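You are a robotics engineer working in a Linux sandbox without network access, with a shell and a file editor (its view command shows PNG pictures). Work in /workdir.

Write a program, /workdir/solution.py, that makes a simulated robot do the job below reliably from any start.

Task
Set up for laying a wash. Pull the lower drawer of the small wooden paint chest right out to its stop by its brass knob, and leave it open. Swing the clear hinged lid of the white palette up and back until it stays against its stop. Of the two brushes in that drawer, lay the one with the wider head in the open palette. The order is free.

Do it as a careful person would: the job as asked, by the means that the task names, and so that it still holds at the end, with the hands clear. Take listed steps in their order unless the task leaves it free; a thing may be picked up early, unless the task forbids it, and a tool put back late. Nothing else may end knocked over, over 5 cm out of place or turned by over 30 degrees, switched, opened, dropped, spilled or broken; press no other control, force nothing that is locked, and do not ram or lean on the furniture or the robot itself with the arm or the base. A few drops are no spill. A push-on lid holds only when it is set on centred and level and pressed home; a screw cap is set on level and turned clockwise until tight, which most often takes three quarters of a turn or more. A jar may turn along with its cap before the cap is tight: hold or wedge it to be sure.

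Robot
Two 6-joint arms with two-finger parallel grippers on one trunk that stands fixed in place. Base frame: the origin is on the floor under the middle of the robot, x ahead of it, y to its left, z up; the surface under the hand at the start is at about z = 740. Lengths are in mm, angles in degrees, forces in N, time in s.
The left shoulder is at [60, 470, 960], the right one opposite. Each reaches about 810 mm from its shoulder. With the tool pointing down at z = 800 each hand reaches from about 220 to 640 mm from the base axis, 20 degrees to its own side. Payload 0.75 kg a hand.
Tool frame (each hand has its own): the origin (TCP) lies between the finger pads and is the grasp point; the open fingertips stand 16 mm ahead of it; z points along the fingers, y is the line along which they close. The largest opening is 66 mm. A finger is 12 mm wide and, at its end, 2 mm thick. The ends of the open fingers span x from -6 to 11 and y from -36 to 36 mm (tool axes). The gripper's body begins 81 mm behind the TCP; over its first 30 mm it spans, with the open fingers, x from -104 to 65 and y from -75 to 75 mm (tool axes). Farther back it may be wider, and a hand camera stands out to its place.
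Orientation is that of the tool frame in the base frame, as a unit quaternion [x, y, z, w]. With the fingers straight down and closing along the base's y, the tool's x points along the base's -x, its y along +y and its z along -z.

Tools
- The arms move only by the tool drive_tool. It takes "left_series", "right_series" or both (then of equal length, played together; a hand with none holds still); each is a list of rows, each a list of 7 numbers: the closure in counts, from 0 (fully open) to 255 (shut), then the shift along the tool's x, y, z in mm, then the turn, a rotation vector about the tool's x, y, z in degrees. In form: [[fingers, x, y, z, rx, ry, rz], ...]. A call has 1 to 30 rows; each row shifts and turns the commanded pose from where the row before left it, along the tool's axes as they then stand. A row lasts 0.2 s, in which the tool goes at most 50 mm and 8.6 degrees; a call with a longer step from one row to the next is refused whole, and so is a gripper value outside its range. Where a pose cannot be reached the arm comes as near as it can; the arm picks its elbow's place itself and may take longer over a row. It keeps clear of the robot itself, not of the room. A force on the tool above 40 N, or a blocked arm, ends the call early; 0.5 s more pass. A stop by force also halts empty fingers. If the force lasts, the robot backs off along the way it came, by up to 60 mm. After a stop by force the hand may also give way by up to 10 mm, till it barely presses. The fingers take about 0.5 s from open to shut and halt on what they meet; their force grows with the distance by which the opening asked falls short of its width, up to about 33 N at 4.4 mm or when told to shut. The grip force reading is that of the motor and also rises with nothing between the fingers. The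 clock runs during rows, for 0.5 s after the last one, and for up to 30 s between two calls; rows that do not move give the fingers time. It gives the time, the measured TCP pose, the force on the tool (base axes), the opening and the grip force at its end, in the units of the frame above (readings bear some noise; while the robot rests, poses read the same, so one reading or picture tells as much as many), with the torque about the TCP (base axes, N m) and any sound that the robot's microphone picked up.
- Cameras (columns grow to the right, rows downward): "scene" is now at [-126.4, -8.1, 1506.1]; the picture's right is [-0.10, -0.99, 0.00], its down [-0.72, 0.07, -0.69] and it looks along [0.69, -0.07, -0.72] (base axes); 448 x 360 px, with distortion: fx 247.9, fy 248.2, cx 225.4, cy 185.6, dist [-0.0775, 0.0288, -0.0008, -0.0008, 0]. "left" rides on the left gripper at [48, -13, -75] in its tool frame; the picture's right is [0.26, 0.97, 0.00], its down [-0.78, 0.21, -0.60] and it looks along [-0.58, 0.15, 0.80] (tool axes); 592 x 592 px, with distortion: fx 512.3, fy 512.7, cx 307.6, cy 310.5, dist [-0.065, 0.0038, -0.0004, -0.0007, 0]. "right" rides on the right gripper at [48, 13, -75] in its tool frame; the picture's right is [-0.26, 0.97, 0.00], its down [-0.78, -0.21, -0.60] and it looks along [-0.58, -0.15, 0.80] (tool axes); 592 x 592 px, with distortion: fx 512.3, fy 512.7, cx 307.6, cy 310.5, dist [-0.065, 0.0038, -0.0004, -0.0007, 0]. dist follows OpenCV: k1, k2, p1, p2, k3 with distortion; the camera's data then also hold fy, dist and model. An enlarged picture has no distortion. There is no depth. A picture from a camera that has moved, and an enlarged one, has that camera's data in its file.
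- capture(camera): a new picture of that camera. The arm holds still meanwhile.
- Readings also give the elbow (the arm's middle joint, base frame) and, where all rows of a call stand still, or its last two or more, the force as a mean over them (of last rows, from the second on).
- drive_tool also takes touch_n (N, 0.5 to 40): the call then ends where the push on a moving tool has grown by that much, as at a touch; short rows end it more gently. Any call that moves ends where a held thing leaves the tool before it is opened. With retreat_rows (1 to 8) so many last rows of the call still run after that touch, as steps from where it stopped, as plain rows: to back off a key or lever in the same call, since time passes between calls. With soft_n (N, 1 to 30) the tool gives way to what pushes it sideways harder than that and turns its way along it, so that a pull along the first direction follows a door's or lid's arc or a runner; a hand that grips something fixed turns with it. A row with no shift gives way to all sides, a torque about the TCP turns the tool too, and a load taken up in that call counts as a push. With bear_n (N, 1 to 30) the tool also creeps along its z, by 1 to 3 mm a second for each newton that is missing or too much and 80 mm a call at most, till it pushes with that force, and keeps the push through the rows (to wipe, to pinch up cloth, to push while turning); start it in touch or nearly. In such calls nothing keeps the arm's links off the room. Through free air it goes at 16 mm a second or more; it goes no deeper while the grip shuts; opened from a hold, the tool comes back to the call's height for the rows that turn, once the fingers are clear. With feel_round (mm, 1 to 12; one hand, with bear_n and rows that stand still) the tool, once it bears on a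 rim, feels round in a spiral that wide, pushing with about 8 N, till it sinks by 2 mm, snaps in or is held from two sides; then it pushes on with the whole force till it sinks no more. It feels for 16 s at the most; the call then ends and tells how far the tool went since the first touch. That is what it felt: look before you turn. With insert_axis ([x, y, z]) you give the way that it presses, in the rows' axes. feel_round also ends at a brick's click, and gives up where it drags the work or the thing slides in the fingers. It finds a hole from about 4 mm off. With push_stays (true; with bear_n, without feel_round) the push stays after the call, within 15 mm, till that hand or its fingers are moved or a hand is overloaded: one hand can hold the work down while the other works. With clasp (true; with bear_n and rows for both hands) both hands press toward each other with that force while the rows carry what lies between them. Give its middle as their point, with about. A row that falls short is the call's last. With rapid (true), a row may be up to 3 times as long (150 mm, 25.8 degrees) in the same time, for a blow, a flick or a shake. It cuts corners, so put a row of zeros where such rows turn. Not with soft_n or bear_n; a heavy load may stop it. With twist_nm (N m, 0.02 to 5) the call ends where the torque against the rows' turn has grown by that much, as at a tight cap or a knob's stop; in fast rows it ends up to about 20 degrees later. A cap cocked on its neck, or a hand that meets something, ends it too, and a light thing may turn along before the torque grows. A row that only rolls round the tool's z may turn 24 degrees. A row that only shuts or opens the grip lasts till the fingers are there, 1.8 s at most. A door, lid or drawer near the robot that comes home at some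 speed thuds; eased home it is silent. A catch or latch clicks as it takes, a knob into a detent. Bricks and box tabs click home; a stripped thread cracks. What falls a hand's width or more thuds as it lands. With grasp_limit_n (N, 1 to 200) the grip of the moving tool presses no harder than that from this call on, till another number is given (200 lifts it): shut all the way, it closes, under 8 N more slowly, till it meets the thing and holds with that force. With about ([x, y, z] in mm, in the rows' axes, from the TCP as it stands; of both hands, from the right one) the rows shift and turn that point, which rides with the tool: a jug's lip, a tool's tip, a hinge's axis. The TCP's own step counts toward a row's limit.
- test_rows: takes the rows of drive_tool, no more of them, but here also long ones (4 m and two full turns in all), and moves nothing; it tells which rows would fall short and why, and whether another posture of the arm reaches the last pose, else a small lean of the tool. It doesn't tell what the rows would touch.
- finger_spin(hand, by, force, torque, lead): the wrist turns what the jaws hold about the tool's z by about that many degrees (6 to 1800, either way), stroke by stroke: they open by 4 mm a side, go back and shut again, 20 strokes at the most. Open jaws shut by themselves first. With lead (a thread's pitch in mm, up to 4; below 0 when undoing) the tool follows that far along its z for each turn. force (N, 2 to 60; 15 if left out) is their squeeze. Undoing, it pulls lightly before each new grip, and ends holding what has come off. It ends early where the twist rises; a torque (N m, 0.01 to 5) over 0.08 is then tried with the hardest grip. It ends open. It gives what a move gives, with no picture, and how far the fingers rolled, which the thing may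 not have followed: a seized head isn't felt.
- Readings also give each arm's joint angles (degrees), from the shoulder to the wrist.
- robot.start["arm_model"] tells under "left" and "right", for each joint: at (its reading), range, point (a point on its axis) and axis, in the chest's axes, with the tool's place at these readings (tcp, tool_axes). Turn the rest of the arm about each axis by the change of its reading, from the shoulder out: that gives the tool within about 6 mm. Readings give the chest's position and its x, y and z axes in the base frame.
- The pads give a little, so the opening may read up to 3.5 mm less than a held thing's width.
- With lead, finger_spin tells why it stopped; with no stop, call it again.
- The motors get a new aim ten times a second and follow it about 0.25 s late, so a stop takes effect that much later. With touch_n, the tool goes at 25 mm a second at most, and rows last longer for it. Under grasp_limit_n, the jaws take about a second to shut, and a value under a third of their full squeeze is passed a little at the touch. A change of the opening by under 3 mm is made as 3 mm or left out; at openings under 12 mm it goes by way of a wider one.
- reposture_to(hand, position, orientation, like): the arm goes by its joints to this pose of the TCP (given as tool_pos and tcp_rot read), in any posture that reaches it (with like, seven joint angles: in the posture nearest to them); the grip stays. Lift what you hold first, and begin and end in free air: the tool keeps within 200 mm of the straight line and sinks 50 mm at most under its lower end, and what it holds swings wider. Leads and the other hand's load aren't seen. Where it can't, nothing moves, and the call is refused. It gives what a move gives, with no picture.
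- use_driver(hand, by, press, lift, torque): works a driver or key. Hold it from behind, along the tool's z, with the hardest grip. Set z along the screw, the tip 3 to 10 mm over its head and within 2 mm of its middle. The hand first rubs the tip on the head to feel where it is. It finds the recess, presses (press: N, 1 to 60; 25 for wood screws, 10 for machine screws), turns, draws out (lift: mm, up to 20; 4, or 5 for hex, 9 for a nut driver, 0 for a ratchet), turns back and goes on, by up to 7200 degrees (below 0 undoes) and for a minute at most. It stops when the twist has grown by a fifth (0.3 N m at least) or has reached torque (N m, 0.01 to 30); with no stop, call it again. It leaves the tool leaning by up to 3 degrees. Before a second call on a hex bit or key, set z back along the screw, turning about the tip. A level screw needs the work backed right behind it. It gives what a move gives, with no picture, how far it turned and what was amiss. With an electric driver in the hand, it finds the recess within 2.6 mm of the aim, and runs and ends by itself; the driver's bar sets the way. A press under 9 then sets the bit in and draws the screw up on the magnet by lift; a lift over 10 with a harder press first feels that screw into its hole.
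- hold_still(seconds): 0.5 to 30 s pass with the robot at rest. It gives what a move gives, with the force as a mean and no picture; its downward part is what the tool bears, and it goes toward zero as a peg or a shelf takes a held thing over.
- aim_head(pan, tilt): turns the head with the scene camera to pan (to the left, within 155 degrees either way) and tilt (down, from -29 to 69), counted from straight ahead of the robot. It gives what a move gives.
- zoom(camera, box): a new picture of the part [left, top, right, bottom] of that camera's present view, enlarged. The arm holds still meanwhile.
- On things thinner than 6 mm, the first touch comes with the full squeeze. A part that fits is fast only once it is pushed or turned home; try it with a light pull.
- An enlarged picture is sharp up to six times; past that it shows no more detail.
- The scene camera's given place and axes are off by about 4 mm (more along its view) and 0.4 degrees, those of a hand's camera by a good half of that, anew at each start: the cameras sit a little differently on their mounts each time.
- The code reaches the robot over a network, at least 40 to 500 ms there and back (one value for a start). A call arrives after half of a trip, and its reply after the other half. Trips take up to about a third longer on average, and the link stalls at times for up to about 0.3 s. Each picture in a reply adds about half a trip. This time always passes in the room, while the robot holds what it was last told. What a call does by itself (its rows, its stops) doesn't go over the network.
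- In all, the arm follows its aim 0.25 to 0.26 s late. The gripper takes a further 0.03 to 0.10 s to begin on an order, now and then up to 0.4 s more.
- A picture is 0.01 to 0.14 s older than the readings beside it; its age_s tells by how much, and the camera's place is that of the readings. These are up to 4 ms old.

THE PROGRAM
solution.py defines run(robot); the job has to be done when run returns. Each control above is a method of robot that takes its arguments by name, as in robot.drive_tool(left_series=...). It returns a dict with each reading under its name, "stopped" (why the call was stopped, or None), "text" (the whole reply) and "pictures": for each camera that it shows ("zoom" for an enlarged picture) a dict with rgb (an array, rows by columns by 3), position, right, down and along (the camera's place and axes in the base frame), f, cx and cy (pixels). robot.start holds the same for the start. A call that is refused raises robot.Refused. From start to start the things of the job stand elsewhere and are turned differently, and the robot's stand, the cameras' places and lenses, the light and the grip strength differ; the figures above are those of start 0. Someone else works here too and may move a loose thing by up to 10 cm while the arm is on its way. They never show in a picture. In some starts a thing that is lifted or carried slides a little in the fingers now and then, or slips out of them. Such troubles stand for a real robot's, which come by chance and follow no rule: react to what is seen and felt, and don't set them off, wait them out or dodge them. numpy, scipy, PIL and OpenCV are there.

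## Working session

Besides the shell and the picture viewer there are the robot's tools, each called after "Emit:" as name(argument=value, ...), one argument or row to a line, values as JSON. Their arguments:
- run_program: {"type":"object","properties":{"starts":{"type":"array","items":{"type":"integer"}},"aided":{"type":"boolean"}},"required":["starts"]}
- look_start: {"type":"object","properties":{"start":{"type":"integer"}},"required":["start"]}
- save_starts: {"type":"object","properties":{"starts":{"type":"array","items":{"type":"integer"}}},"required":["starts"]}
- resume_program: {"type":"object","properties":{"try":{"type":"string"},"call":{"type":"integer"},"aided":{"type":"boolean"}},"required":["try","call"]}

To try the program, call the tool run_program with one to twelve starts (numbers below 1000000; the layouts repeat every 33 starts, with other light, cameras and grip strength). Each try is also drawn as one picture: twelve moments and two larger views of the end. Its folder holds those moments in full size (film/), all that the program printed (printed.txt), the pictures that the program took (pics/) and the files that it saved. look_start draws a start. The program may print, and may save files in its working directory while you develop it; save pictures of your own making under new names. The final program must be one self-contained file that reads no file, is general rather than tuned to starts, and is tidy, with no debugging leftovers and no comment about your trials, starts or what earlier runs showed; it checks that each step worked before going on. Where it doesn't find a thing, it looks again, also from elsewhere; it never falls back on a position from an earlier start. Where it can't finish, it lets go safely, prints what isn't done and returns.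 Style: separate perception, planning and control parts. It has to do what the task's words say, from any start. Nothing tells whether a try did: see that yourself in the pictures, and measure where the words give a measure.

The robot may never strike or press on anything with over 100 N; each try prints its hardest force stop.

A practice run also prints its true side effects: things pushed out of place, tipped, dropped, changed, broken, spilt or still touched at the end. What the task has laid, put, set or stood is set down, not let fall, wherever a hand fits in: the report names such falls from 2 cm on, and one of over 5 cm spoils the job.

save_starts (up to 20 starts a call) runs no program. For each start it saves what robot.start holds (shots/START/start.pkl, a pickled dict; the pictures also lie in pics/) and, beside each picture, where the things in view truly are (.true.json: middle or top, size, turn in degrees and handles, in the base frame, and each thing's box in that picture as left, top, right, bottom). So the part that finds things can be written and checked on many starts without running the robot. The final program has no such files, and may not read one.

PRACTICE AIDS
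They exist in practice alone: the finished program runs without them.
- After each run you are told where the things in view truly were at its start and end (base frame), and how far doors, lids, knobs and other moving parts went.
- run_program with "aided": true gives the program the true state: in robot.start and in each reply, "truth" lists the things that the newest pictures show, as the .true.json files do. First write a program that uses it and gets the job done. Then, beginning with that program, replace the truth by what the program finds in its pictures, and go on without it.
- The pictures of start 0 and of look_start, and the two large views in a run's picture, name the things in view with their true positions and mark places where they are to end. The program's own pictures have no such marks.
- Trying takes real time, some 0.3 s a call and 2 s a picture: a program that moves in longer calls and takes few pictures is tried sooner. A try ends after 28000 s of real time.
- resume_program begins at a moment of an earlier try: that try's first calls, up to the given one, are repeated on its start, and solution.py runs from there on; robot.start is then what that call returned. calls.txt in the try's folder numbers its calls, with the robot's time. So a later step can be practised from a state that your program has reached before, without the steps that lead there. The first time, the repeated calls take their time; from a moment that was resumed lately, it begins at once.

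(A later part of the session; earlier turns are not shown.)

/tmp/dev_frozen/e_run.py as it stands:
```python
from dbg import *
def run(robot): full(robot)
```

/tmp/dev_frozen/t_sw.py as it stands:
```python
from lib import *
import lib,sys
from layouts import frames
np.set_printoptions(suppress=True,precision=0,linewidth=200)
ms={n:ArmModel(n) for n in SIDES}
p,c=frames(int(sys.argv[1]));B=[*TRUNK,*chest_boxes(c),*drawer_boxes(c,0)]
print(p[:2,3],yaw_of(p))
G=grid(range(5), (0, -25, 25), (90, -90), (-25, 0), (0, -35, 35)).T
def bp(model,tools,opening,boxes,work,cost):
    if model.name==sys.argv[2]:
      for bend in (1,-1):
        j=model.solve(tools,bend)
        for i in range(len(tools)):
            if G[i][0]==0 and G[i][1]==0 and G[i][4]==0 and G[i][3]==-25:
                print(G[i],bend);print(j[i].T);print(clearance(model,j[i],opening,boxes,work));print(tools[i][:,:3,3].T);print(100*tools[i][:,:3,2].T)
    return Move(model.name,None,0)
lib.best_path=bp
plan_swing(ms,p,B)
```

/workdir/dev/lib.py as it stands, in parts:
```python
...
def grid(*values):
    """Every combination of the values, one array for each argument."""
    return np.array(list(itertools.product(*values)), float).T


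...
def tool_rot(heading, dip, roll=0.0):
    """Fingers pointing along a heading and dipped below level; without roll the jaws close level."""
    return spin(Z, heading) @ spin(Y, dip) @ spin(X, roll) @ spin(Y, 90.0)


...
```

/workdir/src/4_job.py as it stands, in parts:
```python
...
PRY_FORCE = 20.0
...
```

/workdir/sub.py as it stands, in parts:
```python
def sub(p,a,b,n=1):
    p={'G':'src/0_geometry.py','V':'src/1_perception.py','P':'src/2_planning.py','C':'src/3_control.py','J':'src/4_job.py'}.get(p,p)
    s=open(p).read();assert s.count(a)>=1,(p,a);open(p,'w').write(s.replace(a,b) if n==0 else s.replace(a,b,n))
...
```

```bash
cd /workdir; ls; wc -l src/*; diff -r src bak/ctx14a
```

```text
bak
build.sh
dev
last.py
mont.py
nt.sh
pics
pm.py
runs
shots
slips.py
solution.py
src
start0
sub.py
summ.py
swings.py
v
  206 src/0_geometry.py
  416 src/1_perception.py
  665 src/2_planning.py
  189 src/3_control.py
  587 src/4_job.py
 2063 total
diff -r src/4_job.py bak/ctx14a/4_job.py
296c296
<             self.pry_force *= 0.85
---
>             self.pry_force -= 3
570c570
<     for _ in range(40):
---
>     for _ in range(30):
```

```bash
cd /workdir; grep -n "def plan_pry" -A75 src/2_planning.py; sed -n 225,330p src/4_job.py
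```

```text
304:def plan_pry(models, palette, boxes, force):
305-    """The lid's catch is stronger than the tray is heavy, and only the pads grip the tray. So one open hand takes
306-    a front corner, holds the side wall down with one pad and rolls until its other finger has raised the lid's edge.
307-    The other hand backs the opposite corner. The paths run: above, off, on (through the roll), off, above."""
308-    toe, dips, rolls = 21.0, np.array([36.0, 39, 42]), np.linspace(9, 26.5 + 0.22 * force, 4)
309-    work = [*ROOM, *palette_boxes(palette, 0)]
310-    options = []
311-    for side in (1, -1):
312-        front, rear = hands_along(models, palette, side)
313-        rot = spin(X, -side * rolls) @ tool_rot(180 + side * toe, dips[:, None])
314-        pad, lifter = points(0, -side * FULL_OPENING / 2, TIP), points(-6, side * FULL_OPENING / 2, TIP)
315-        spot = points(TRAY_HALF[0] - 1 - (rot[:, :1] @ (lifter - pad))[..., 0], side * TRAY_HALF[1], TABLE_Z + 12)
316-        on = pose(rot, spot) @ shift(-pad)
317-        off, above = shift([15, 15 * side, 2]), shift([28, 28 * side, 70])
318-        tools = through(above @ on[:, 0], off @ on[:, 0], on, off @ on[:, -1], above @ on[:, -1])
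319-        options.append([best_path(front, palette @ tools, FULL_OPENING, boxes, work, (dips - 48) * 2, force),
320-                        plan_fork(rear, -np.array([1, side]), np.array([palette] * len(rolls)), boxes, force)])
321-    return max(options, key=total)
322-
323-
324-# ---- the lid and the drawer ----
325-
326-def plan_stretch(model, palette, first, last, boxes):
327-    """Open jaws straddle the lid's edge from one angle to another: one finger lifts the lid, the other eases it down
328-    beyond its balance. The path runs: four poses that lead in, seven along the arc, and out."""
329-    edges = np.array([(TAB_X, 0, 0), *((LID_HALF[0], side * 125, 0) for side in (1, -1)),
330-                      *((80, side * LID_HALF[1], 90 * side) for side in (1, -1))])
331-    edge, roll, skew, tilt, end_skew, end_tilt = grid(range(len(edges)), (90, -90), (0, -30, 30),
332-                                                      (0, 30) if first else (10,), (0, -35, 35), (-40, -15, 10))
333-    rim = flat_pose(*edges[edge.astype(int)].T)
334-    tilt += 9 * (edge == 0) * (not first)  # under the tab, the fingertip has to dip below the lid's skirt
335-    angles = np.r_[first, np.linspace(first + 15, last, 6)] if first else np.linspace(20, last, 7)
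336-    rot = (spin(Y, -np.linspace(tilt, end_tilt, 7).T)
337-           @ tool_rot(180 + np.linspace(skew, end_skew, 7).T, 0, roll[:, None]))
338-    lower_tip = shift(points(0, np.sign(roll) * FULL_OPENING / 2, -TIP))
339-    brink = 6 * np.sin(np.radians(abs(skew))) - 11 * (edge == 0)
340-    bearing = pose(rot, points(brink - 1, 0, LID_Z[0])[:, None]) @ shift(13 * Z) @ lower_tip[:, None]
341-    balanced = np.clip((angles - 55) / 25, first > 0, 1)[:, None, None]
342-    shallow = (edges[edge.astype(int), 2] != 0) & (not first)
343-    hold = bearing + balanced * (pose(rot, points(np.where(shallow, -4, -22), 0, np.mean(LID_Z))[:, None]) - bearing)
344-    arc = lid_frame(pose(), angles) @ rim[:, None] @ hold
345-    if first:
346-        lead = [arc[:, 0] @ shift(-back * Z) for back in (80, 60, 40, 20)]
347-    else:
348-        rot = spin(Y, -7 - tilt) @ tool_rot(180 + skew, 0, roll)
349-        lead = [rim @ pose(rot, points(brink + out, 0, z)) @ lower_tip
350-                for out, z in ((45, 835), (26, 768), (-1, 776), (-9, 793))]
351-    tools = palette @ through(*lead, arc, arc[:, -1] @ shift(-70 * Z))
352-    work = [*ROOM, *palette_boxes(palette, np.r_[[first] * 4, angles, last])]
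353-    cost = (5 * (edge > 0) * (not first) + 0.08 * (abs(skew) + abs(end_tilt)) + 0.04 * abs(end_skew - skew)
354-            + shallow * ((10 - end_tilt) / 10) ** 2 - 18)
355-    return best_path(model, tools, FULL_OPENING, boxes, work, cost)
356-
357-
358-def plan_swing(models, palette, boxes):
359-    """One stretch if an arm can follow the lid all the way; else one arm hands the lid over to the other."""
360-    options = [[plan_stretch(model, palette, 0, LID_STOP, boxes)] for model in models.values()]
361-    for angle, (lifter, taker) in itertools.product((55, 35), itertools.permutations(models.values())):
362-        if max(map(shortfall, options)) > -8:
363-            break
364-        lift = plan_stretch(lifter, palette, 0, angle, boxes)
365-        if lift.score > -np.inf:
366-            held = [box for joints in lift.joints[-2:] for box in arm_boxes(lifter, joints)]
367-            options.append([lift, plan_stretch(taker, palette, angle, LID_STOP, [*boxes, *held])])
368-    return max(options, key=lambda moves: shortfall(moves) - 4 * len(moves))
369-
370-
371-def plan_tip_back(models, palette, boxes):
372-    """The jaws go in under a lid that stands about upright, and the back of a finger pushes it over."""
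373-    return max((plan_stretch(model, palette, 45, LID_UPRIGHT, boxes) for model in models.values()), key=score_of)
374-
375-
376-KNOB_OPENING = 44.0
377-PULLS = np.r_[0, 25, 70, 115, DRAWER_TRAVEL + np.arange(0, 21, 4)]
378-
379-
--
514:def plan_pry_place(models, palette, end, chest, boxes, force):
515-    """Where the catch is to be undone; if it can be, where the palette is or where it is to end."""
516-    def merit(spot):
517-        yield plan_pry(models, spot, boxes, force)
518-        if mismatch(spot, end) > 0:
519-            yield plan_shove(models, spot, end, boxes)
520-
521-    places = np.concatenate([[palette, end], places_around(palette, 115, 35, np.arange(-48, 49, 12))])
522-    room = separation(outline(places), boxes)
523-    allowed = (room >= min(room[0], 15)) & supported(places, palette, chest)
524-    spot = best_place(models, places, np.where(allowed, -4.0 * (mismatch(places, end) > 0), -np.inf), merit, boxes)
525-    if spot is None:
526-        raise Impasse("the hands cannot get at the palette's corners")
527-    return spot
528-
529-
530-# ---- the brush ----
531-
532-BRUSH_OPENING = 24.0
533-BRUSH_OUTLINE = np.vstack([points(np.linspace(-HANDLE_HALF, HANDLE_HALF, 7), 0, 0),
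534-                           points(*grid((HANDLE_HALF + 30, BRUSH_END), (-WIDE_HEAD / 2, WIDE_HEAD / 2)), 0)])
535-BALANCE = 38.0
536-EASY_SCORE = 8.0
537-
538-
539-def floor_at(spot, palette, chest):
540-    in_tray, in_chest = (place(np.linalg.inv(frame), spot)[:2] for frame in (palette, chest))
541-    if (abs(in_tray) < TRAY_HALF).all():
542-        return TRAY_FLOOR
543-    return DRAWER_FLOOR if in_chest[0] > CHEST_FRONT - DRAWER_TRAVEL and abs(in_chest[1]) < 180 else TABLE_Z
544-
545-
546-def lies_in_tray(brush, palette):
547-    ends = place(np.linalg.inv(palette) @ brush, points([-50, 50], 0, 0))
548-    return (abs(ends[:, :2]) < TRAY_HALF).all()
549-
550-
551-def holds_brush(width):
552-    return 2.5 < width < 2 * HANDLE_RADIUS + 5
553-
554-
555-def station_of(grip):
556-    return place(grip, (TIP - HANDLE_RADIUS) * Z)[..., 0]
557-
558-
559-def has_slid(before, now):
560-    """Whether two grips differ by enough to make another hand miss the handle."""
561-    stations = points([BALANCE - 32, BALANCE + 32], 0, 0)
562-    return (abs(place(before @ np.linalg.inv(now), stations) - stations) > [14, 8, 8]).any()
563-
564-
565-def brush_grips(station):
566-    """Tool poses in the brush frame that pinch the handle there, with the fingertips down at the floor."""
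567-    tilt, lean, flip = grid(np.arange(-36, 37, 12), np.arange(-28, 29, 4), (0, 180))
568-    rot = spin(X, lean) @ tool_rot(0, 90 + tilt, flip)
569-    return pose(rot, points(station, 0, 5 * np.sin(np.radians(abs(tilt))) - HANDLE_RADIUS)) @ shift(-TIP * Z)
570-
571-
572-def descents(tools):
573-    return shift(points(0, 0, [90, 55, 25, 0])) @ tools.reshape(-1, 1, 4, 4)
574-
575-
576-def rate_grips(model, brush, grips, boxes):
577-    """A score for each grip on a brush that lies there."""
578-    score = rate_paths(model, descents(brush @ grips), BRUSH_OPENING, boxes, ROOM)[1]
579-    return score.reshape(2, -1).max(0) - abs(grips[:, :2, 2]) @ [2, 4]
580-
581-
582-def tray_places(palette, boxes):
583-    """Places for the brush on the tray's floor, and what each costs for being near a wall or off the middle."""
584-    x, turn, end = grid((0, -25, 25, -50, 50), np.arange(-45, 46, 15), (90, -90))
585-    places = palette @ pose(spin(Z, turn + end), points(x, (DIVIDER_Y - TRAY_HALF[1]) / 2, TRAY_FLOOR + HANDLE_RADIUS))
586-    places = places @ shift((HANDLE_HALF - BRUSH_END) / 2 * X)
587-    room = gaps(carried(places, BRUSH_OUTLINE), boxes).min(-1)
588-    return places[room > 16], (abs(x) * 0.1 + np.maximum(28 - room, 0) * 0.4)[room > 16]
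589-
        if share < 0.25 or mismatch(palette, self.palette) > within or is_tipped(self.paints, view, palette):
            raise Trouble("the palette does not lie as it did")
        return (palette - self.palette)[:3, 3]

    def approach(self, moves):
        for move in sorted(moves, key=score_of):
            self.begin(move, FULL_OPENING)
        self.confirm_palette()
        self.motion.arrive(at(moves, 1))
        self.confirm_palette()

    def squeeze(self, moves, stage, force, pace=4):
        """Both hands press toward each other while they go through a part of their moves."""
        paths = at(moves, stage)
        front, rear = (self.arms[name].model.tool(end) for name, end in ends_of(paths).items())
        across = unit((rear - front)[:3, 3] * [1, 1, 0])
        self.motion.follow(paths, pace, dict(zip(paths, force * np.array([1.1 * across - 0.05 * Z, -0.9 * across]))))

    def clasp(self, moves, force):
        self.approach(moves)
        self.squeeze(moves, 2, 0.15 * force)
        self.motion.rest(moves[1].name)
        self.squeeze(moves, 2, force)

    def unclasp(self, moves, on, off, above):
        self.squeeze(moves, on, 0)
        self.motion.arrive(at(moves, off), 6, within=5)
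        self.motion.arrive(at(moves, above), within=10)

    def worth_shoving(self, goal):
        """Each further shove toward a goal needs a better reason."""
        return mismatch(goal, self.palette) > 3 + 3 * self.shoves

    def drag(self, move):
        self.approach([move])
        self.motion.follow(at([move], [2, 3, 4]), 4)
        note("tab", self.motion.miss(move.name, move.joints[4]))
        if abs(self.motion.jaws(move.name, 0) - TAB_WIDTH) > 4:
            raise Trouble("the fingers missed the lid's tab")
        note("hold", self.arms[move.name].width)
        self.motion.arrive(at([move], slice(5, -2)), 6, within=3)
        self.motion.jaws(move.name, FULL_OPENING)
        self.motion.arrive(at([move], [-2, -1]), 6, within=10)

    def nudge(self, move):
        note("nudge", move)
        self.approach([move])
        self.motion.arrive(at([move], slice(2, -2)), 5, within=5)
        self.motion.arrive(at([move], [-2, -1]), 6, within=10)

    def shove(self, goal):
        moves = plan_shove(self.models, self.palette, goal, self.furniture())
        note("shove", goal, moves)
        if len(moves) == 1:
            self.drag(*moves)
        else:
            self.clasp(moves, SHOVE_FORCE)
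            self.squeeze(moves, slice(3, -2), SHOVE_FORCE, 6)
            self.unclasp(moves, -3, -2, -1)
        self.shoves += 1

    def pry(self):
        """Undoes the catch. If the tray has risen with the lid, it is set down, and the next time is harder."""
        moves = plan_pry(self.models, self.palette, self.furniture(), self.pry_force)
        note("pry", moves, self.pry_force, [m.joints[2:-2, 2].min() for m in moves])
        try:
            self.clasp(moves, 0.6 * self.pry_force)
            self.squeeze(moves, 3, 0.9 * self.pry_force)
            self.squeeze(moves, 4, self.pry_force)
            self.squeeze(moves, 5, self.pry_force)
        except Overload:
            self.pry_force *= 0.85
            raise
        self.pry_force = min(self.pry_force + 8, HARDEST_PRY)
        self.squeeze(moves, 5, SHOVE_FORCE)
        self.unlatched, self.shoves = not is_tipped(self.paints, self.palette_view(self.palette), self.palette), 0
        if self.unlatched:
            self.unclasp(moves, -3, -2, -1)
        else:
            self.unclasp(moves, [4, 3, 2], 1, 0)

    def unlatch(self):
        end = plan_open_place(self.models, self.palette, self.home, self.chest, self.furniture())
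        spot = plan_pry_place(self.models, self.palette, end, self.chest, self.furniture(), self.pry_force)
        if self.worth_shoving(spot):
            self.shove(spot)
        else:
            self.pry()

    @contextlib.contextmanager
    def else_lower_lid(self, lift, stage):
        """On a trouble, the hand that bears the lid goes back the way it came."""
        try:
            yield
        except Trouble:
            self.lid_angle = 0
            self.motion.arrive(at(lift, slice(stage - 1, 0, -1)), 5, within=5)
            raise

    def swing(self):
        """Swings the lid to its stop. If the tray rises with it, the catch still holds."""
        moves = plan_swing(self.models, self.palette, self.furniture())
        note("swing", moves)
        if total(moves) == -np.inf:
            raise Trouble("no arm can follow the lid")
        lift, last = moves[:1], moves[-1:]
```

```bash
cd /workdir; cat dev/variants.py; cat dev/e_p317.py; cat build.sh; cat dev/t_sw.py | head -60
```

```text
PICS=False
VARIANTS=[('toe25',20.,[('21.0','25.0')]),('toe28',20.,[('21.0','28.0')]),('toe28 z755 roll7',20.,[('21.0','28.0'),('TABLE_Z + 12','TABLE_Z + 15'),('linspace(9, 26.5','linspace(7, 24.5')]),('toe25',28.,[('21.0','25.0')])]
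from dbg import *
import inspect,json
SRC=inspect.getsource(lib.plan_pry)
def variant(*subs):
    s=SRC
    for a,b in subs: assert a in s,a;s=s.replace(a,b)
    exec(s,vars(lib))
exec(open('/workdir/dev/variants.py').read())
def run(robot):
    sq=Job.squeeze
    def sq2(j,moves,stage,force,pace=4):
        try: sq(j,moves,stage,force,pace)
        finally:
            if force>6:
                inv=np.linalg.inv(j.palette);m=moves[0]
                pad=place(inv@j.arms[m.name].tool,[[0,33,TIP],[0,-33,TIP]])
                lib.note('f',stage,float(force),*[x for m in moves for x in (m.name[0],inv[:3,:3]@j.motion.reply[m.name+'_contact_force'])],pad[0],pad[1],place(inv,j.arms[moves[1].name].tool[:3,3]))
                if PICS: robot.capture(camera=m.name);j.eyes.close_up(j.palette,(50,80,740),(140,190,800))
    Job.squeeze=sq2
    def body(j,note):
        j.shoves=1
        for name,force,subs in VARIANTS:
            variant(*subs);j.pry_force=force;note('VARIANT',name)
            j.survey()
            try: j.pry();note('unlatched',j.unlatched)
            except Trouble as t: note('trouble',str(t)[:60]);j.withdraw()
            if j.unlatched: break
    full(robot,'120_start317/job95.pkl',body=body)
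#!/bin/bash
# lib = all parts (with note() debug calls); final = note() statements stripped; else experiment importing lib
cd /workdir; python3 - "$@" <<'P'
import glob,sys,ast
s='\n\n'.join(open(f).read() for f in sorted(glob.glob('src/[0-9]*.py')))
open('dev/lib.py','w').write(s+"\n\ndef note(*a): pass\n")
if len(sys.argv)>1:
    if sys.argv[1]=='final':
        drop={i for n in ast.walk(ast.parse(s)) if isinstance(n,ast.Expr) and isinstance(n.value,ast.Call) and getattr(n.value.func,'id','')=='note' for i in range(n.lineno,n.end_lineno+1)}
        s=''.join(l for i,l in enumerate(s.splitlines(True),1) if i not in drop and 'self.reply = ' not in l);ast.parse(s)
    else: s="import sys;sys.path.insert(0,'/workdir/dev')\nfrom lib import *\nimport lib\n"+open(sys.argv[1]).read()
    open('solution.py','w').write(s)
P
from t_job import *
import lib
def n2(t,*a):
    if t=='swing':
        inv=np.linalg.inv(W.job.palette)
        for m in a[0]:
            p=(inv@W.job.models[m.name].tool(m.joints[4]))[:3,3];W.log.append('%s%.0f(%.0f,%.0f)e%.0f'%(m.name[0],m.score,*p[:2],m.joints[:,2].min()))
    if t=='lay':
        j=W.job;m=plan_put_aside(j.holder.model,j.grip,j.chest,[*j.things(),*outline(j.palette)])
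        W.log.append('wait:%s%s'%(m.name[0],place(np.linalg.inv(j.chest@TABLE_EDGE),j.holder.model.tool(m.joints[0])[:3,3])[:2].round().astype(int).tolist() if m.score>-np.inf else 'NONE'))
    note(t,*a)
lib.note=n2
if __name__=='__main__':
    from multiprocessing import Pool
    K=int(os.environ.get("K",1));K0=int(os.environ.get("K0",0))
    for r in Pool(2).imap(one,[(s,k) for s in [int(a) for a in sys.argv[1:]] or [i for i in range(33) if i not in(6,8)] for k in range(K0,K0+K)]): print(r,flush=True)
```

```bash
cd /workdir; grep -n "HARDEST_PRY\|pry_force" src/*.py; for d in runs/*; do if [ -f $d/notes.txt ]; then n=$(grep -c " pry " $d/notes.txt); if [ $n -gt 1 ]; then echo $d $n; fi; fi; done | tail -40; ls runs | tail -5; ls runs/118* -d | head -3
```

```text
src/4_job.py:7:HARDEST_PRY = 38.0
src/4_job.py:21:        self.pry_force = PRY_FORCE
src/4_job.py:288:        moves = plan_pry(self.models, self.palette, self.furniture(), self.pry_force)
src/4_job.py:289:        note("pry", moves, self.pry_force, [m.joints[2:-2, 2].min() for m in moves])
src/4_job.py:291:            self.clasp(moves, 0.6 * self.pry_force)
src/4_job.py:292:            self.squeeze(moves, 3, 0.9 * self.pry_force)
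src/4_job.py:293:            self.squeeze(moves, 4, self.pry_force)
src/4_job.py:294:            self.squeeze(moves, 5, self.pry_force)
src/4_job.py:296:            self.pry_force *= 0.85
src/4_job.py:298:        self.pry_force = min(self.pry_force + 8, HARDEST_PRY)
src/4_job.py:308:        spot = plan_pry_place(self.models, self.palette, end, self.chest, self.furniture(), self.pry_force)
runs/062_start63 10
runs/064_start63 8
121_start317
122_start317
123_start317
124_start317
125_start317
runs/118_start263
runs/118_start286
runs/118_start288
```

```bash
cd /workdir; grep -n "def best_path" -A22 src/2_planning.py; grep -n "def rate_paths" -A32 src/2_planning.py; grep -n "def best_place" -A32 src/2_planning.py; grep -n "def grid" -A5 src/0_geometry.py; grep -n "def tool_rot" -A6 src/0_geometry.py; sed -n 540,587p src/4_job.py
```

```text
131:def best_path(model, tools, *conditions, **more):
132-    joints, score = rate_paths(model, tools, *conditions, **more)
133-    return Move(model.name, joints[score.argmax()], score.max())
134-
135-
136-def displaced(model, move, by):
137-    """The same move for a thing that has turned out to lie a little elsewhere."""
138-    joints = model.solve(shift(by) @ model.tool(move.joints), np.sign(move.joints[0, 4]))
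139-    if np.isnan(joints).any():
140-        raise Trouble(f"the {model.name} arm does not reach that far")
141-    return move._replace(joints=joints)
142-
143-
144-def at(moves, stage):
145-    return {move.name: move.joints[stage] for move in moves}
146-
147-
148-def ends_of(paths):
149-    return {name: np.atleast_2d(path)[-1] for name, path in paths.items()}
150-
151-
152-def score_of(move):
153-    return move.score
110:def rate_paths(model, tools, opening, boxes, work=(), cost=0.0, force=0.0):
111-    """Joint paths for candidate tool paths (k x n x 4 x 4), in both bends of the wrist, and a score for each:
112-    roomy and relaxed is high, impossible is minus infinity. The harder an arm is to push, the more its elbow
113-    should be bent: in a stretched arm, friction takes the force reading to the limit."""
114-    bent = np.interp(force, (20, 36), (58, 90))
115-    joints = np.concatenate([model.solve(tools, bend) for bend in (1, -1)])
116-    spare = np.minimum(joints - JOINT_LOW, JOINT_HIGH - joints).min((1, 2))
117-    jumps = abs(np.diff(joints, axis=1, prepend=joints[:, :1])).max((1, 2))
118-    straight = abs(joints[..., 4]).min(1)
119-    able = np.flatnonzero((spare > 5) & (jumps < 50) & (straight > 10))
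120-    score = np.full(len(joints), -np.inf)
121-    if len(able):
122-        room = clearance(model, joints[able], opening, boxes, work).min(1)
123-        elbow = joints[able, :, 2].min(1)
124-        strain = (np.interp(elbow, (0, bent - 10, bent), (bent - 10, 3, 0)) + 1.5 * np.maximum(46 - elbow, 0)
125-                  + np.maximum(25 - straight[able], 0) / 2 + abs(joints[able][..., [3, 5]]).max(1).sum(-1) * 0.02)
126-        price = np.tile(np.broadcast_to(cost, len(tools)), 2)[able]
127-        score[able] = np.where(room > 3, np.minimum(room, 25) - strain - price, -np.inf)
128-    return joints, score
129-
130-
131-def best_path(model, tools, *conditions, **more):
132-    joints, score = rate_paths(model, tools, *conditions, **more)
133-    return Move(model.name, joints[score.argmax()], score.max())
134-
135-
136-def displaced(model, move, by):
137-    """The same move for a thing that has turned out to lie a little elsewhere."""
138-    joints = model.solve(shift(by) @ model.tool(move.joints), np.sign(move.joints[0, 4]))
139-    if np.isnan(joints).any():
140-        raise Trouble(f"the {model.name} arm does not reach that far")
141-    return move._replace(joints=joints)
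142-
456:def best_place(models, places, bonus, merit, boxes):
457-    """The place that is best for the next steps, counting the effort and the risk of getting there; or None.
458-    The first place is where the palette lies now."""
459-    palette, away = places[0], np.arange(len(places)) > 0
460-    distance, turn = apart(places, palette)
461-    bonus = bonus - distance * 0.04 - turn * 0.06 - 6 * away
462-    hope = bonus + np.where(away, shortfall(plan_shove(models, palette, palette, boxes)), FAR)
463-    best, most = None, -np.inf
464-    for tried in range(150):
465-        i = hope.argmax()
466-        if hope[i] <= most + 4 + 0.2 * tried:
467-            break
468-        hope[mismatch(places, places[i]) < 20 if i else 0] = -np.inf
469-        worth = bonus[i] + (shortfall(plan_shove(models, palette, places[i], boxes)) if i else 0)
470-        for moves in merit(places[i]) if worth > most else ():
471-            worth += shortfall(moves)
472-            if worth <= most:
473-                break
474-        if worth > most:
475-            best, most = places[i], worth
476-    return best
477-
478-
479-def open_places(palette, anchor, home, chest):
480-    """The palette's present place and those around an anchor, and how well it would stand open at each."""
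481-    places = np.concatenate([[palette], places_around(anchor, FARTHEST_SHIFT - 1, 4, np.arange(-26, 27, 2))])
482-    distance, turn = apart(places, anchor)[0], apart(places, home)[1]
483-    room = room_to_open(places, chest)
484-    bonus = (np.interp(room, (-8, 8, 20), (-27, 8, 20)) - np.maximum(turn - 23, 0) * 0.7
485-             - np.interp(distance, (30, 40, 44, FARTHEST_SHIFT), (0, 3, 8, 24)))
486-    allowed = (room > -8) & (distance < FARTHEST_SHIFT) & (turn < FARTHEST_TURN) & supported(places, home, chest)
487-    return places, np.where(allowed, bonus, -np.inf)
488-
88:def grid(*values):
89-    """Every combination of the values, one array for each argument."""
90-    return np.array(list(itertools.product(*values)), float).T
91-
92-
93-def spin(axis, angle):
153:def tool_rot(heading, dip, roll=0.0):
154-    """Fingers pointing along a heading and dipped below level; without roll the jaws close level."""
155-    return spin(Z, heading) @ spin(Y, dip) @ spin(X, roll) @ spin(Y, 90.0)
156-
157-
158-class ArmModel:
159-    """Kinematics of one arm. Its errors are six joint offsets, a shift of the shoulder,
        return self.home is None or not (cramped or has_strayed(self.palette, self.home))

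    def missing(self):
        parts = {"the lid is not open": self.lid_angle == LID_STOP,
                 "the drawer is not at its stop": self.pulled,
                 "the wide brush is not in the palette": self.laid,
                 "the palette is not back in its place": self.in_place}
        return [text for text, done in parts.items() if not done]

    def next_step(self):
        if any(arm.model is arm.nominal for arm in self.arms.values()):
            return self.calibrate
        if self.holder:
            return self.move_brush if self.lid_angle == LID_STOP else self.put_aside
        if self.lid_angle < LID_STOP:
            return self.tip_back if self.lid_angle else self.work_on_lid
        if not self.in_place and (self.returns < 3 or (self.pulled and self.laid)):
            return self.put_back
        return self.move_brush if self.travel > NEARLY_OUT and not self.laid else self.pull

    def leave(self):
        self.withdraw()
        if self.holder:
            self.put_aside()
        self.park()


def run(robot):
    job = Job(robot)
    troubles = 0
    for _ in range(40):
        try:
            if troubles:
                job.withdraw()
            job.survey()
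            if not job.missing() or troubles == TROUBLES_IN_A_ROW:
                break
            job.next_step()()
            troubles = 0
        except (Trouble, robot.Refused) as trouble:
            print("Trouble:", trouble)
            note("TROUBLE", trouble)
            troubles += 1
            if troubles > TROUBLES_IN_A_ROW or isinstance(trouble, Impasse):
                break
    with contextlib.suppress(Trouble, robot.Refused):
        job.leave()
    print("Not done: " + "; ".join(job.missing()) if job.missing() else "Done.")
```

```bash
cd /workdir; cat sub.py; python3 - <<'E'
from sub import *
sub(P,'''    The other hand backs the opposite corner. The paths run: above, off, on (through the roll), off, above."""
    toe, dips, rolls = 21.0, np.array([36.0, 39, 42]), np.linspace(9, 26.5 + 0.22 * force, 4)
''','''    The other hand backs the opposite corner. The paths run: above, off, on (through the roll), off, above.
    For a harder pry the hand had better toe in more, or the pad slides off the wall."""
    toes, dips = grid((21, 26), (36, 39, 42))
    rolls = np.linspace(9, 26.5 + 0.22 * force, 4)
    cost = (dips - 48) * 2 + abs(toes - (26 if force > PRY_FORCE else 21)) * 3
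''')
sub(P,"tool_rot(180 + side * toe, dips[:, None])","tool_rot(180 + side * toes[:, None], dips[:, None])")
sub(P,"FULL_OPENING, boxes, work, (dips - 48) * 2, force),","FULL_OPENING, boxes, work, cost, force),")
E
grep -n "PRY_FORCE\|SHOVE_FORCE =" src/*.py; sed -n 1,12p src/4_job.py; sed -n 240,304p src/2_planning.py
```

```text
def sub(p,a,b,n=1):
    p={'G':'src/0_geometry.py','V':'src/1_perception.py','P':'src/2_planning.py','C':'src/3_control.py','J':'src/4_job.py'}.get(p,p)
    s=open(p).read();assert s.count(a)>=1,(p,a);open(p,'w').write(s.replace(a,b) if n==0 else s.replace(a,b,n))
def cut(p,a,z,b):
    p={'G':'src/0_geometry.py','V':'src/1_perception.py','P':'src/2_planning.py','C':'src/3_control.py','J':'src/4_job.py'}.get(p,p)
    s=open(p).read();i=s.index(a);j=s.index(z,i) if z else len(s);open(p,'w').write(s[:i]+b+s[j:])
G,V,P,C,J=['/workdir/src/'+n for n in ('0_geometry.py','1_perception.py','2_planning.py','3_control.py','4_job.py')]
src/2_planning.py:311:    cost = (dips - 48) * 2 + abs(toes - (26 if force > PRY_FORCE else 21)) * 3
src/4_job.py:6:PRY_FORCE = 20.0
src/4_job.py:8:SHOVE_FORCE = 5.0
src/4_job.py:21:        self.pry_force = PRY_FORCE
# ======================================================================================
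# The job
# ======================================================================================

HEAD_POSES = ((5, 52), (35, 55), (-25, 52), (5, 40))
PRY_FORCE = 20.0
HARDEST_PRY = 38.0
SHOVE_FORCE = 5.0
FLOOR_FORCE = 5.0
NEARLY_OUT = DRAWER_TRAVEL - 15
TROUBLES_IN_A_ROW = 8



def plan_fork(model, corner, way, boxes, force=0.0):
    """A steep hand takes a corner of the lid between its open fingers and stays with it along the palette's way.
    The path runs: above, off, on at each pose of the way, off, above."""
    out = unit(points(*corner, 0))
    dip, roll, lean, gap = grid((55, 70, 80, 92, 104, 116), (0, 180), (0, -18, 18), (26, 18))
    spot = points(*(corner * LID_HALF), LID_Z[1] - 3) - out * (FULL_OPENING / 2 + 3)
    on = (pose(spin(out, lean) @ tool_rot(azimuth(-out), dip, roll), spot)
          @ shift(points(16 * np.cos(np.radians(roll)), 0, 25 - TIP)))
    off = shift(gap[:, None] * out - lean[:, None] / 3 * np.cross(Z, out)) @ on
    above = shift(70 * Z) @ off
    tools = through(way[0] @ above, way[0] @ off, way @ on[:, None], way[-1] @ off, way[-1] @ above)
    cost = abs(dip - 70) * (0.3 if corner[0] > 0 else 0.15) + abs(lean) * 0.2 + (26 - gap) * 0.6
    return best_path(model, tools, FULL_OPENING, boxes, ROOM, cost, force)


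def plan_drag(model, way, boxes):
    """One hand pinches the lid's tab, which is nearly as wide as the jaws open: one finger goes ahead and sets itself
    against the tab's side. The path runs: above, off, beside, against, on at each pose of the way, off, above."""
    dip, roll, side = grid((66, 54, 42, 30), (0, 180), (1, -1))
    tab, aside = points(TAB_X - 6, 0, LID_Z[0] + 5), points(0, side, 0)
    on = pose(tool_rot(180, dip, roll), tab) @ shift((7 - TIP) * Z)
    askew = turned_about(tab + aside * FULL_OPENING / 2, spin(Z, 15 * side)) @ on
    entry = [shift(out * X + by * aside + up * Z) @ askew
             for out, by, up in ((25, 9, 80), (25, 9, 5), (0, 9, 0), (0, -5, 0))]
    tools = through(way[0] @ through(*entry, shift(-3 * aside) @ on), way[1:] @ on[:, None],
                    way[-1] @ shift(points(25, 0, [10, 80])) @ on[:, None])
    return best_path(model, tools, FULL_OPENING, boxes, ROOM, 18 + 0.1 * abs(dip - 54))


def plan_shove(models, start, goal, boxes):
    """Both hands slide the palette, held by two opposite corners; where that is awkward, one drags it by the tab."""
    way = blend(start, goal, 4)
    options = [[plan_fork(model, sign * np.array([1, side]), way, boxes)
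                for sign, model in zip((1, -1), hands_along(models, way[1], side))] for side in (1, -1)]
    return max(max(options, key=total), *([plan_drag(model, way, boxes)] for model in models.values()), key=shortfall)


def plan_nudge(models, palette, home, boxes):
    """One hand pushes a corner of the palette along its diagonal and toward its place; None where none can."""
    moves = []
    for corner, model in itertools.product(grid((1, -1), (1, -1)).T, models.values()):
        inward = palette[:3, :3] @ -unit(points(*(corner * LID_HALF), 0))
        gain = inward @ (home - palette)[:3, 3]
        move = plan_fork(model, corner, blend(palette, shift(gain * inward) @ palette, 4), boxes)
        if gain > 15 and move.score > -np.inf:
            moves.append(move._replace(score=move.score + gain))
    return max(moves, key=score_of, default=None)


def plan_tow(models, start, goal, boxes):
    """One hand slides the open palette, pinched by a wall. The path runs: above, on at each pose of the way, above."""
    walls = np.concatenate([flat_pose(RIM_HALF[0], np.array([-90, 0, 80]), 90),
                            flat_pose(*grid((0, 60), (RIM_HALF[1], -RIM_HALF[1])), 0)])
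    wall, tilt, flip = grid(range(len(walls)), (0, -20, 20, -40, 40), (0, 180))
    on = walls[wall.astype(int)] @ pose(tool_rot(0, 90 + tilt, flip), (TRAY_TOP - 16) * Z) @ shift(-TIP * Z)
    way = np.array([start, *blend(start, goal, 4), goal])
    tools = shift(points(0, 0, [70, 0, 0, 0, 0, 70])) @ way @ on[:, None]
    work = [*ROOM, *palette_boxes(way, LID_STOP)]
    return max((best_path(model, tools, BRUSH_OPENING, boxes, work, 0.15 * abs(tilt)) for model in models.values()),
               key=score_of)


def plan_pry(models, palette, boxes, force):
```

```bash
cd /workdir; python3 - <<'E'
from sub import *
sub(J,'''PRY_FORCE = 20.0
HARDEST_PRY = 38.0
''','')
sub(P,'''def plan_pry(models''','''PRY_FORCE = 20.0
HARDEST_PRY = 38.0


def plan_pry(models''')
E
cat dev/e_run.py; ./build.sh; cd dev; time python3 t_sw.py 2>&1 | cut -c1-220
```

```text
from dbg import *
pt=lib.plan_transit;cnt=[0]
def pt2(*a):
    try: return pt(*a)
    except Trouble: cnt[0]+=1;pickle.dump(a,open('transit%d.pkl'%cnt[0],'wb'));raise
lib.plan_transit=pt2
def run(robot): full(robot)
 0/0 ( -36   11 -15) b-52,46,-87 shove pry pry pry shove pull swing r17(48,160)e99 wait:r[175, -233] Done. 10s transit0.2
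 1/0 (  15   11   1) b-58,69,-85 pry pry shove pull swing r17(51,-160)e99 l33(-11,0)e48 over wait:l[142, 703] Done. 27s transit0.2
 2/0 (  -4    4  11) b-59,29,-89 shove pry swing l18(48,-160)e98 pull over wait:l[244, 700] Done. 22s transit0.2
 3/0 (   7    2  -7) b-53,29,-87 shove pry shove swing r16(76,125)e57 l41(-20,-125)e104 pull over wait:l[244, 800] Done. 28s transit0.2
 4/0 (  27   -0  19) b-67,23,-92 shove pry pry shove swing r27(50,157)e58 l40(-25,-139)e122 pull wait:r[180, -233] Done. 54s transit0.1
 5/0 (   6    6 -10) b-54,9,-90 pry pry shove swing r24(76,-125)e59 l38(-20,125)e50 pull over wait:l[244, 800] Done. 31s transit0.2
 7/0 (  -3  -36  21) b-68,29,-86 shove pry swing l38(75,-0)e89 r40(-25,139)e107 pull over wait:l[243, 700] Done. 34s transit0.2
 9/0 ( -28   38  14) b-60,71,-87 pry shove swing l36(78,-2)e93 r40(-25,139)e132 pull wait:r[178, -179] Done. 7s transit0.2
10/0 (  -5   22   1) b-66,29,-90 pry shove swing r22(76,-125)e54 pull wait:r[171, -166] Done. 4s transit0.1
11/0 (  -7    3  11) b-59,29,-93 shove pry swing r14(76,-125)e56 l19(-11,-0)e39 pull over wait:l[242, 800] Done. 27s transit0.4
12/0 (  -4    3   1) b-63,9,-92 pry pry swing l18(48,-160)e97 pull over wait:l[144, 700] Done. 22s transit0.2
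13/0 (   9   25 -19) b-60,94,-89 pry shove swing r16(48,-160)e87 pull over wait:l[244, 700] Done. 20s transit0.3
14/0 (  14   -8  -0) b-56,29,-93 pry shove swing l17(79,127)e60 pull over wait:l[247, 708] Done. 17s transit0.1
15/0 (   3    1  -0) b-56,29,-92 pry swing l38(75,0)e53 pull over wait:l[243, 800] Done. 20s transit0.1
16/0 ( -13   16  -0) b-54,-27,-91 pry shove swing r35(78,2)e55 l37(-25,-139)e140 pull wait:r[112, -196] Done. 8s transit0.3
17/0 (  32    3  24) b-53,-17,-95 shove pry swing r38(75,0)e71 l34(-25,-139)e68 pull wait:r[115, -196] Done. 23s transit0.4
18/0 (  -8   -7  -2) b-53,29,-93 pry pry pry swing l20(50,-157)e73 pull over wait:l[257, 700] Done. 17s transit0.2
19/0 (  -6   21  -0) b-53,29,-93 pry pry shove swing l24(50,157)e126 pull wait:r[176, -232] Done. 7s transit0.1
20/0 (   4    9  21) b-65,90,-89 shove pry shove swing l25(50,157)e118 r39(-25,-139)e74 pull over wait:l[242, 700] Done. 29s transit0.4
21/0 (  -2    5 -12) b-63,29,-95 shove pry pry pry shove swing l19(50,157)e104 pull wait:r[119, -197] Done. 13s transit0.1
22/0 ( -16   34  19) b-66,29,-91 pry shove swing r36(78,1)e67 l37(-20,-125)e116 pull wait:r[172, -169] Done. 6s transit0.1
23/0 (   1   35 -25) b-62,29,-92 shove pry swing r21(50,-157)e130 pull wait:r[119, -197] Done. 5s transit0.1
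24/0 (  10   12 -12) b-58,24,-86 shove pry pry swing r16(78,1)e41 l37(-20,-125)e130 pull over wait:l[243, 800] Done. 33s transit0.4
25/0 ( -38    1 -26) b-61,29,-88 pry shove swing l19(50,157)e102 pull wait:r[227, -232] Done. 5s transit0.1
26/0 ( -24   10 -14) b-69,29,-91 shove pry swing r37(75,-0)e98 l39(-25,-139)e129 pull wait:r[180, -233] Done. 11s transit0.5
27/0 (  -5   -2   2) b-64,79,-94 pry swing l28(78,1)e56 pull over wait:l[158, 798] Done. 21s transit0.2
28/0 (   1   -7  24) b-52,29,-94 shove pry swing l18(48,-160)e80 pull over wait:l[243, 700] Done. 25s transit0.4
29/0 (   5   11  -2) b-63,29,-93 pry swing r33(78,-1)e50 l37(29,-139)e103 pull over wait:l[243, 800] Done. 23s transit0.2
30/0 (   8    7  13) b-67,29,-92 shove pry pry shove swing r16(48,-160)e84 pull wait:r[180, -233] Done. 9s transit0.1
31/0 (  -5  -11   2) b-69,29,-89 pry pry swing l11(48,-160)e79 pull over wait:l[138, 702] Done. 15s transit0.3
32/0 (  -1   10  19) b-59,29,-85 shove pry pry shove swing l20(76,125)e48 pull over wait:l[243, 700] Done. 30s transit0.1
real	5m10.736s
user	9m50.671s
sys	0m6.307s
```

```bash
cd /workdir; ./build.sh dev/e_run.py
```

```text
(no output)
```

Emit:
run_program(
  starts=[63,317],
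)

```text
start 63: the program ran to its end; ended at 1417 s after 490 calls; force stops 2, the hardest at 40 N; side effects: none; picture: runs/126_start63/film.png
truly, at the start (base frame, mm): lower paint drawer middle [784.0, -241.0, 769.0], slid to 0.0 (shut 0.0, open 155.0); palette lid middle [411.0, 72.0, 784.0], turned to -0.0 degrees (shut 0.0, open 109.0); palette middle [408.0, 72.0, 756.0], turned 3.0 degrees
truly, at the end (base frame, mm): lower paint drawer middle [627.0, -255.0, 769.0], slid to 154.9 (shut 0.0, open 155.0); palette lid middle [245.0, 30.0, 853.0], turned to 109.0 degrees (shut 0.0, open 109.0); wide wash brush middle [398.0, 56.0, 750.0], turned -76.0 degrees; palette middle [419.0, 78.0, 756.0], turned 15.0 degrees
truly, parts that move: lower paint drawer slides from 0 (shut) to 155 (open) mm: 0 at the start, 0 to 155 on the way, 154.9 at the end; palette lid turns from 0 (shut) to 109 (open) degrees: -0 at the start, -0 to 109 on the way, 109 at the end; upper paint drawer slides from 0 (shut) to 155 (open) mm: 0 at the start, 0 to 0 on the way, 0 at the end; dryer switch slides from 0 (shut) to 12 (open) mm: 0 at the start, 0 to 0 on the way, 0 at the end
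Trouble: stopped in row 8 (right hand): the force on the tool passed its limit at 40 N (the readings are from after the stop); the commanded pose is now the measured one
Trouble: stopped in row 11 (right hand): the force on the tool passed its limit at 40 N (the readings are from after the stop); the commanded pose is now the measured one
Done.

start 317: the program ran to its end; ended at 1253 s after 385 calls; force stops 0; side effects: none; picture: runs/126_start317/film.png
truly, at the start (base frame, mm): lower paint drawer middle [835.0, -240.0, 769.0], slid to 0.0 (shut 0.0, open 155.0); palette lid middle [451.0, 180.0, 784.0], turned to -0.0 degrees (shut 0.0, open 109.0); palette middle [448.0, 180.0, 756.0], turned -2.0 degrees
truly, at the end (base frame, mm): lower paint drawer middle [677.0, -256.0, 769.0], slid to 153.3 (shut 0.0, open 155.0); palette lid middle [279.0, 110.0, 853.0], turned to 109.0 degrees (shut 0.0, open 109.0); wide wash brush middle [457.0, 154.0, 751.0], turned 141.0 degrees; palette middle [448.0, 172.0, 756.0], turned 20.0 degrees
truly, parts that move: lower paint drawer slides from 0 (shut) to 155 (open) mm: 0 at the start, 0 to 155 on the way, 153.3 at the end; palette lid turns from 0 (shut) to 109 (open) degrees: -0 at the start, -0 to 109 on the way, 109 at the end; upper paint drawer slides from 0 (shut) to 155 (open) mm: 0 at the start, 0 to 0 on the way, 0 at the end
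Trouble: stopped in row 8 (right hand): the held thing left the tool; the commanded pose is now the measured one
Done.
```

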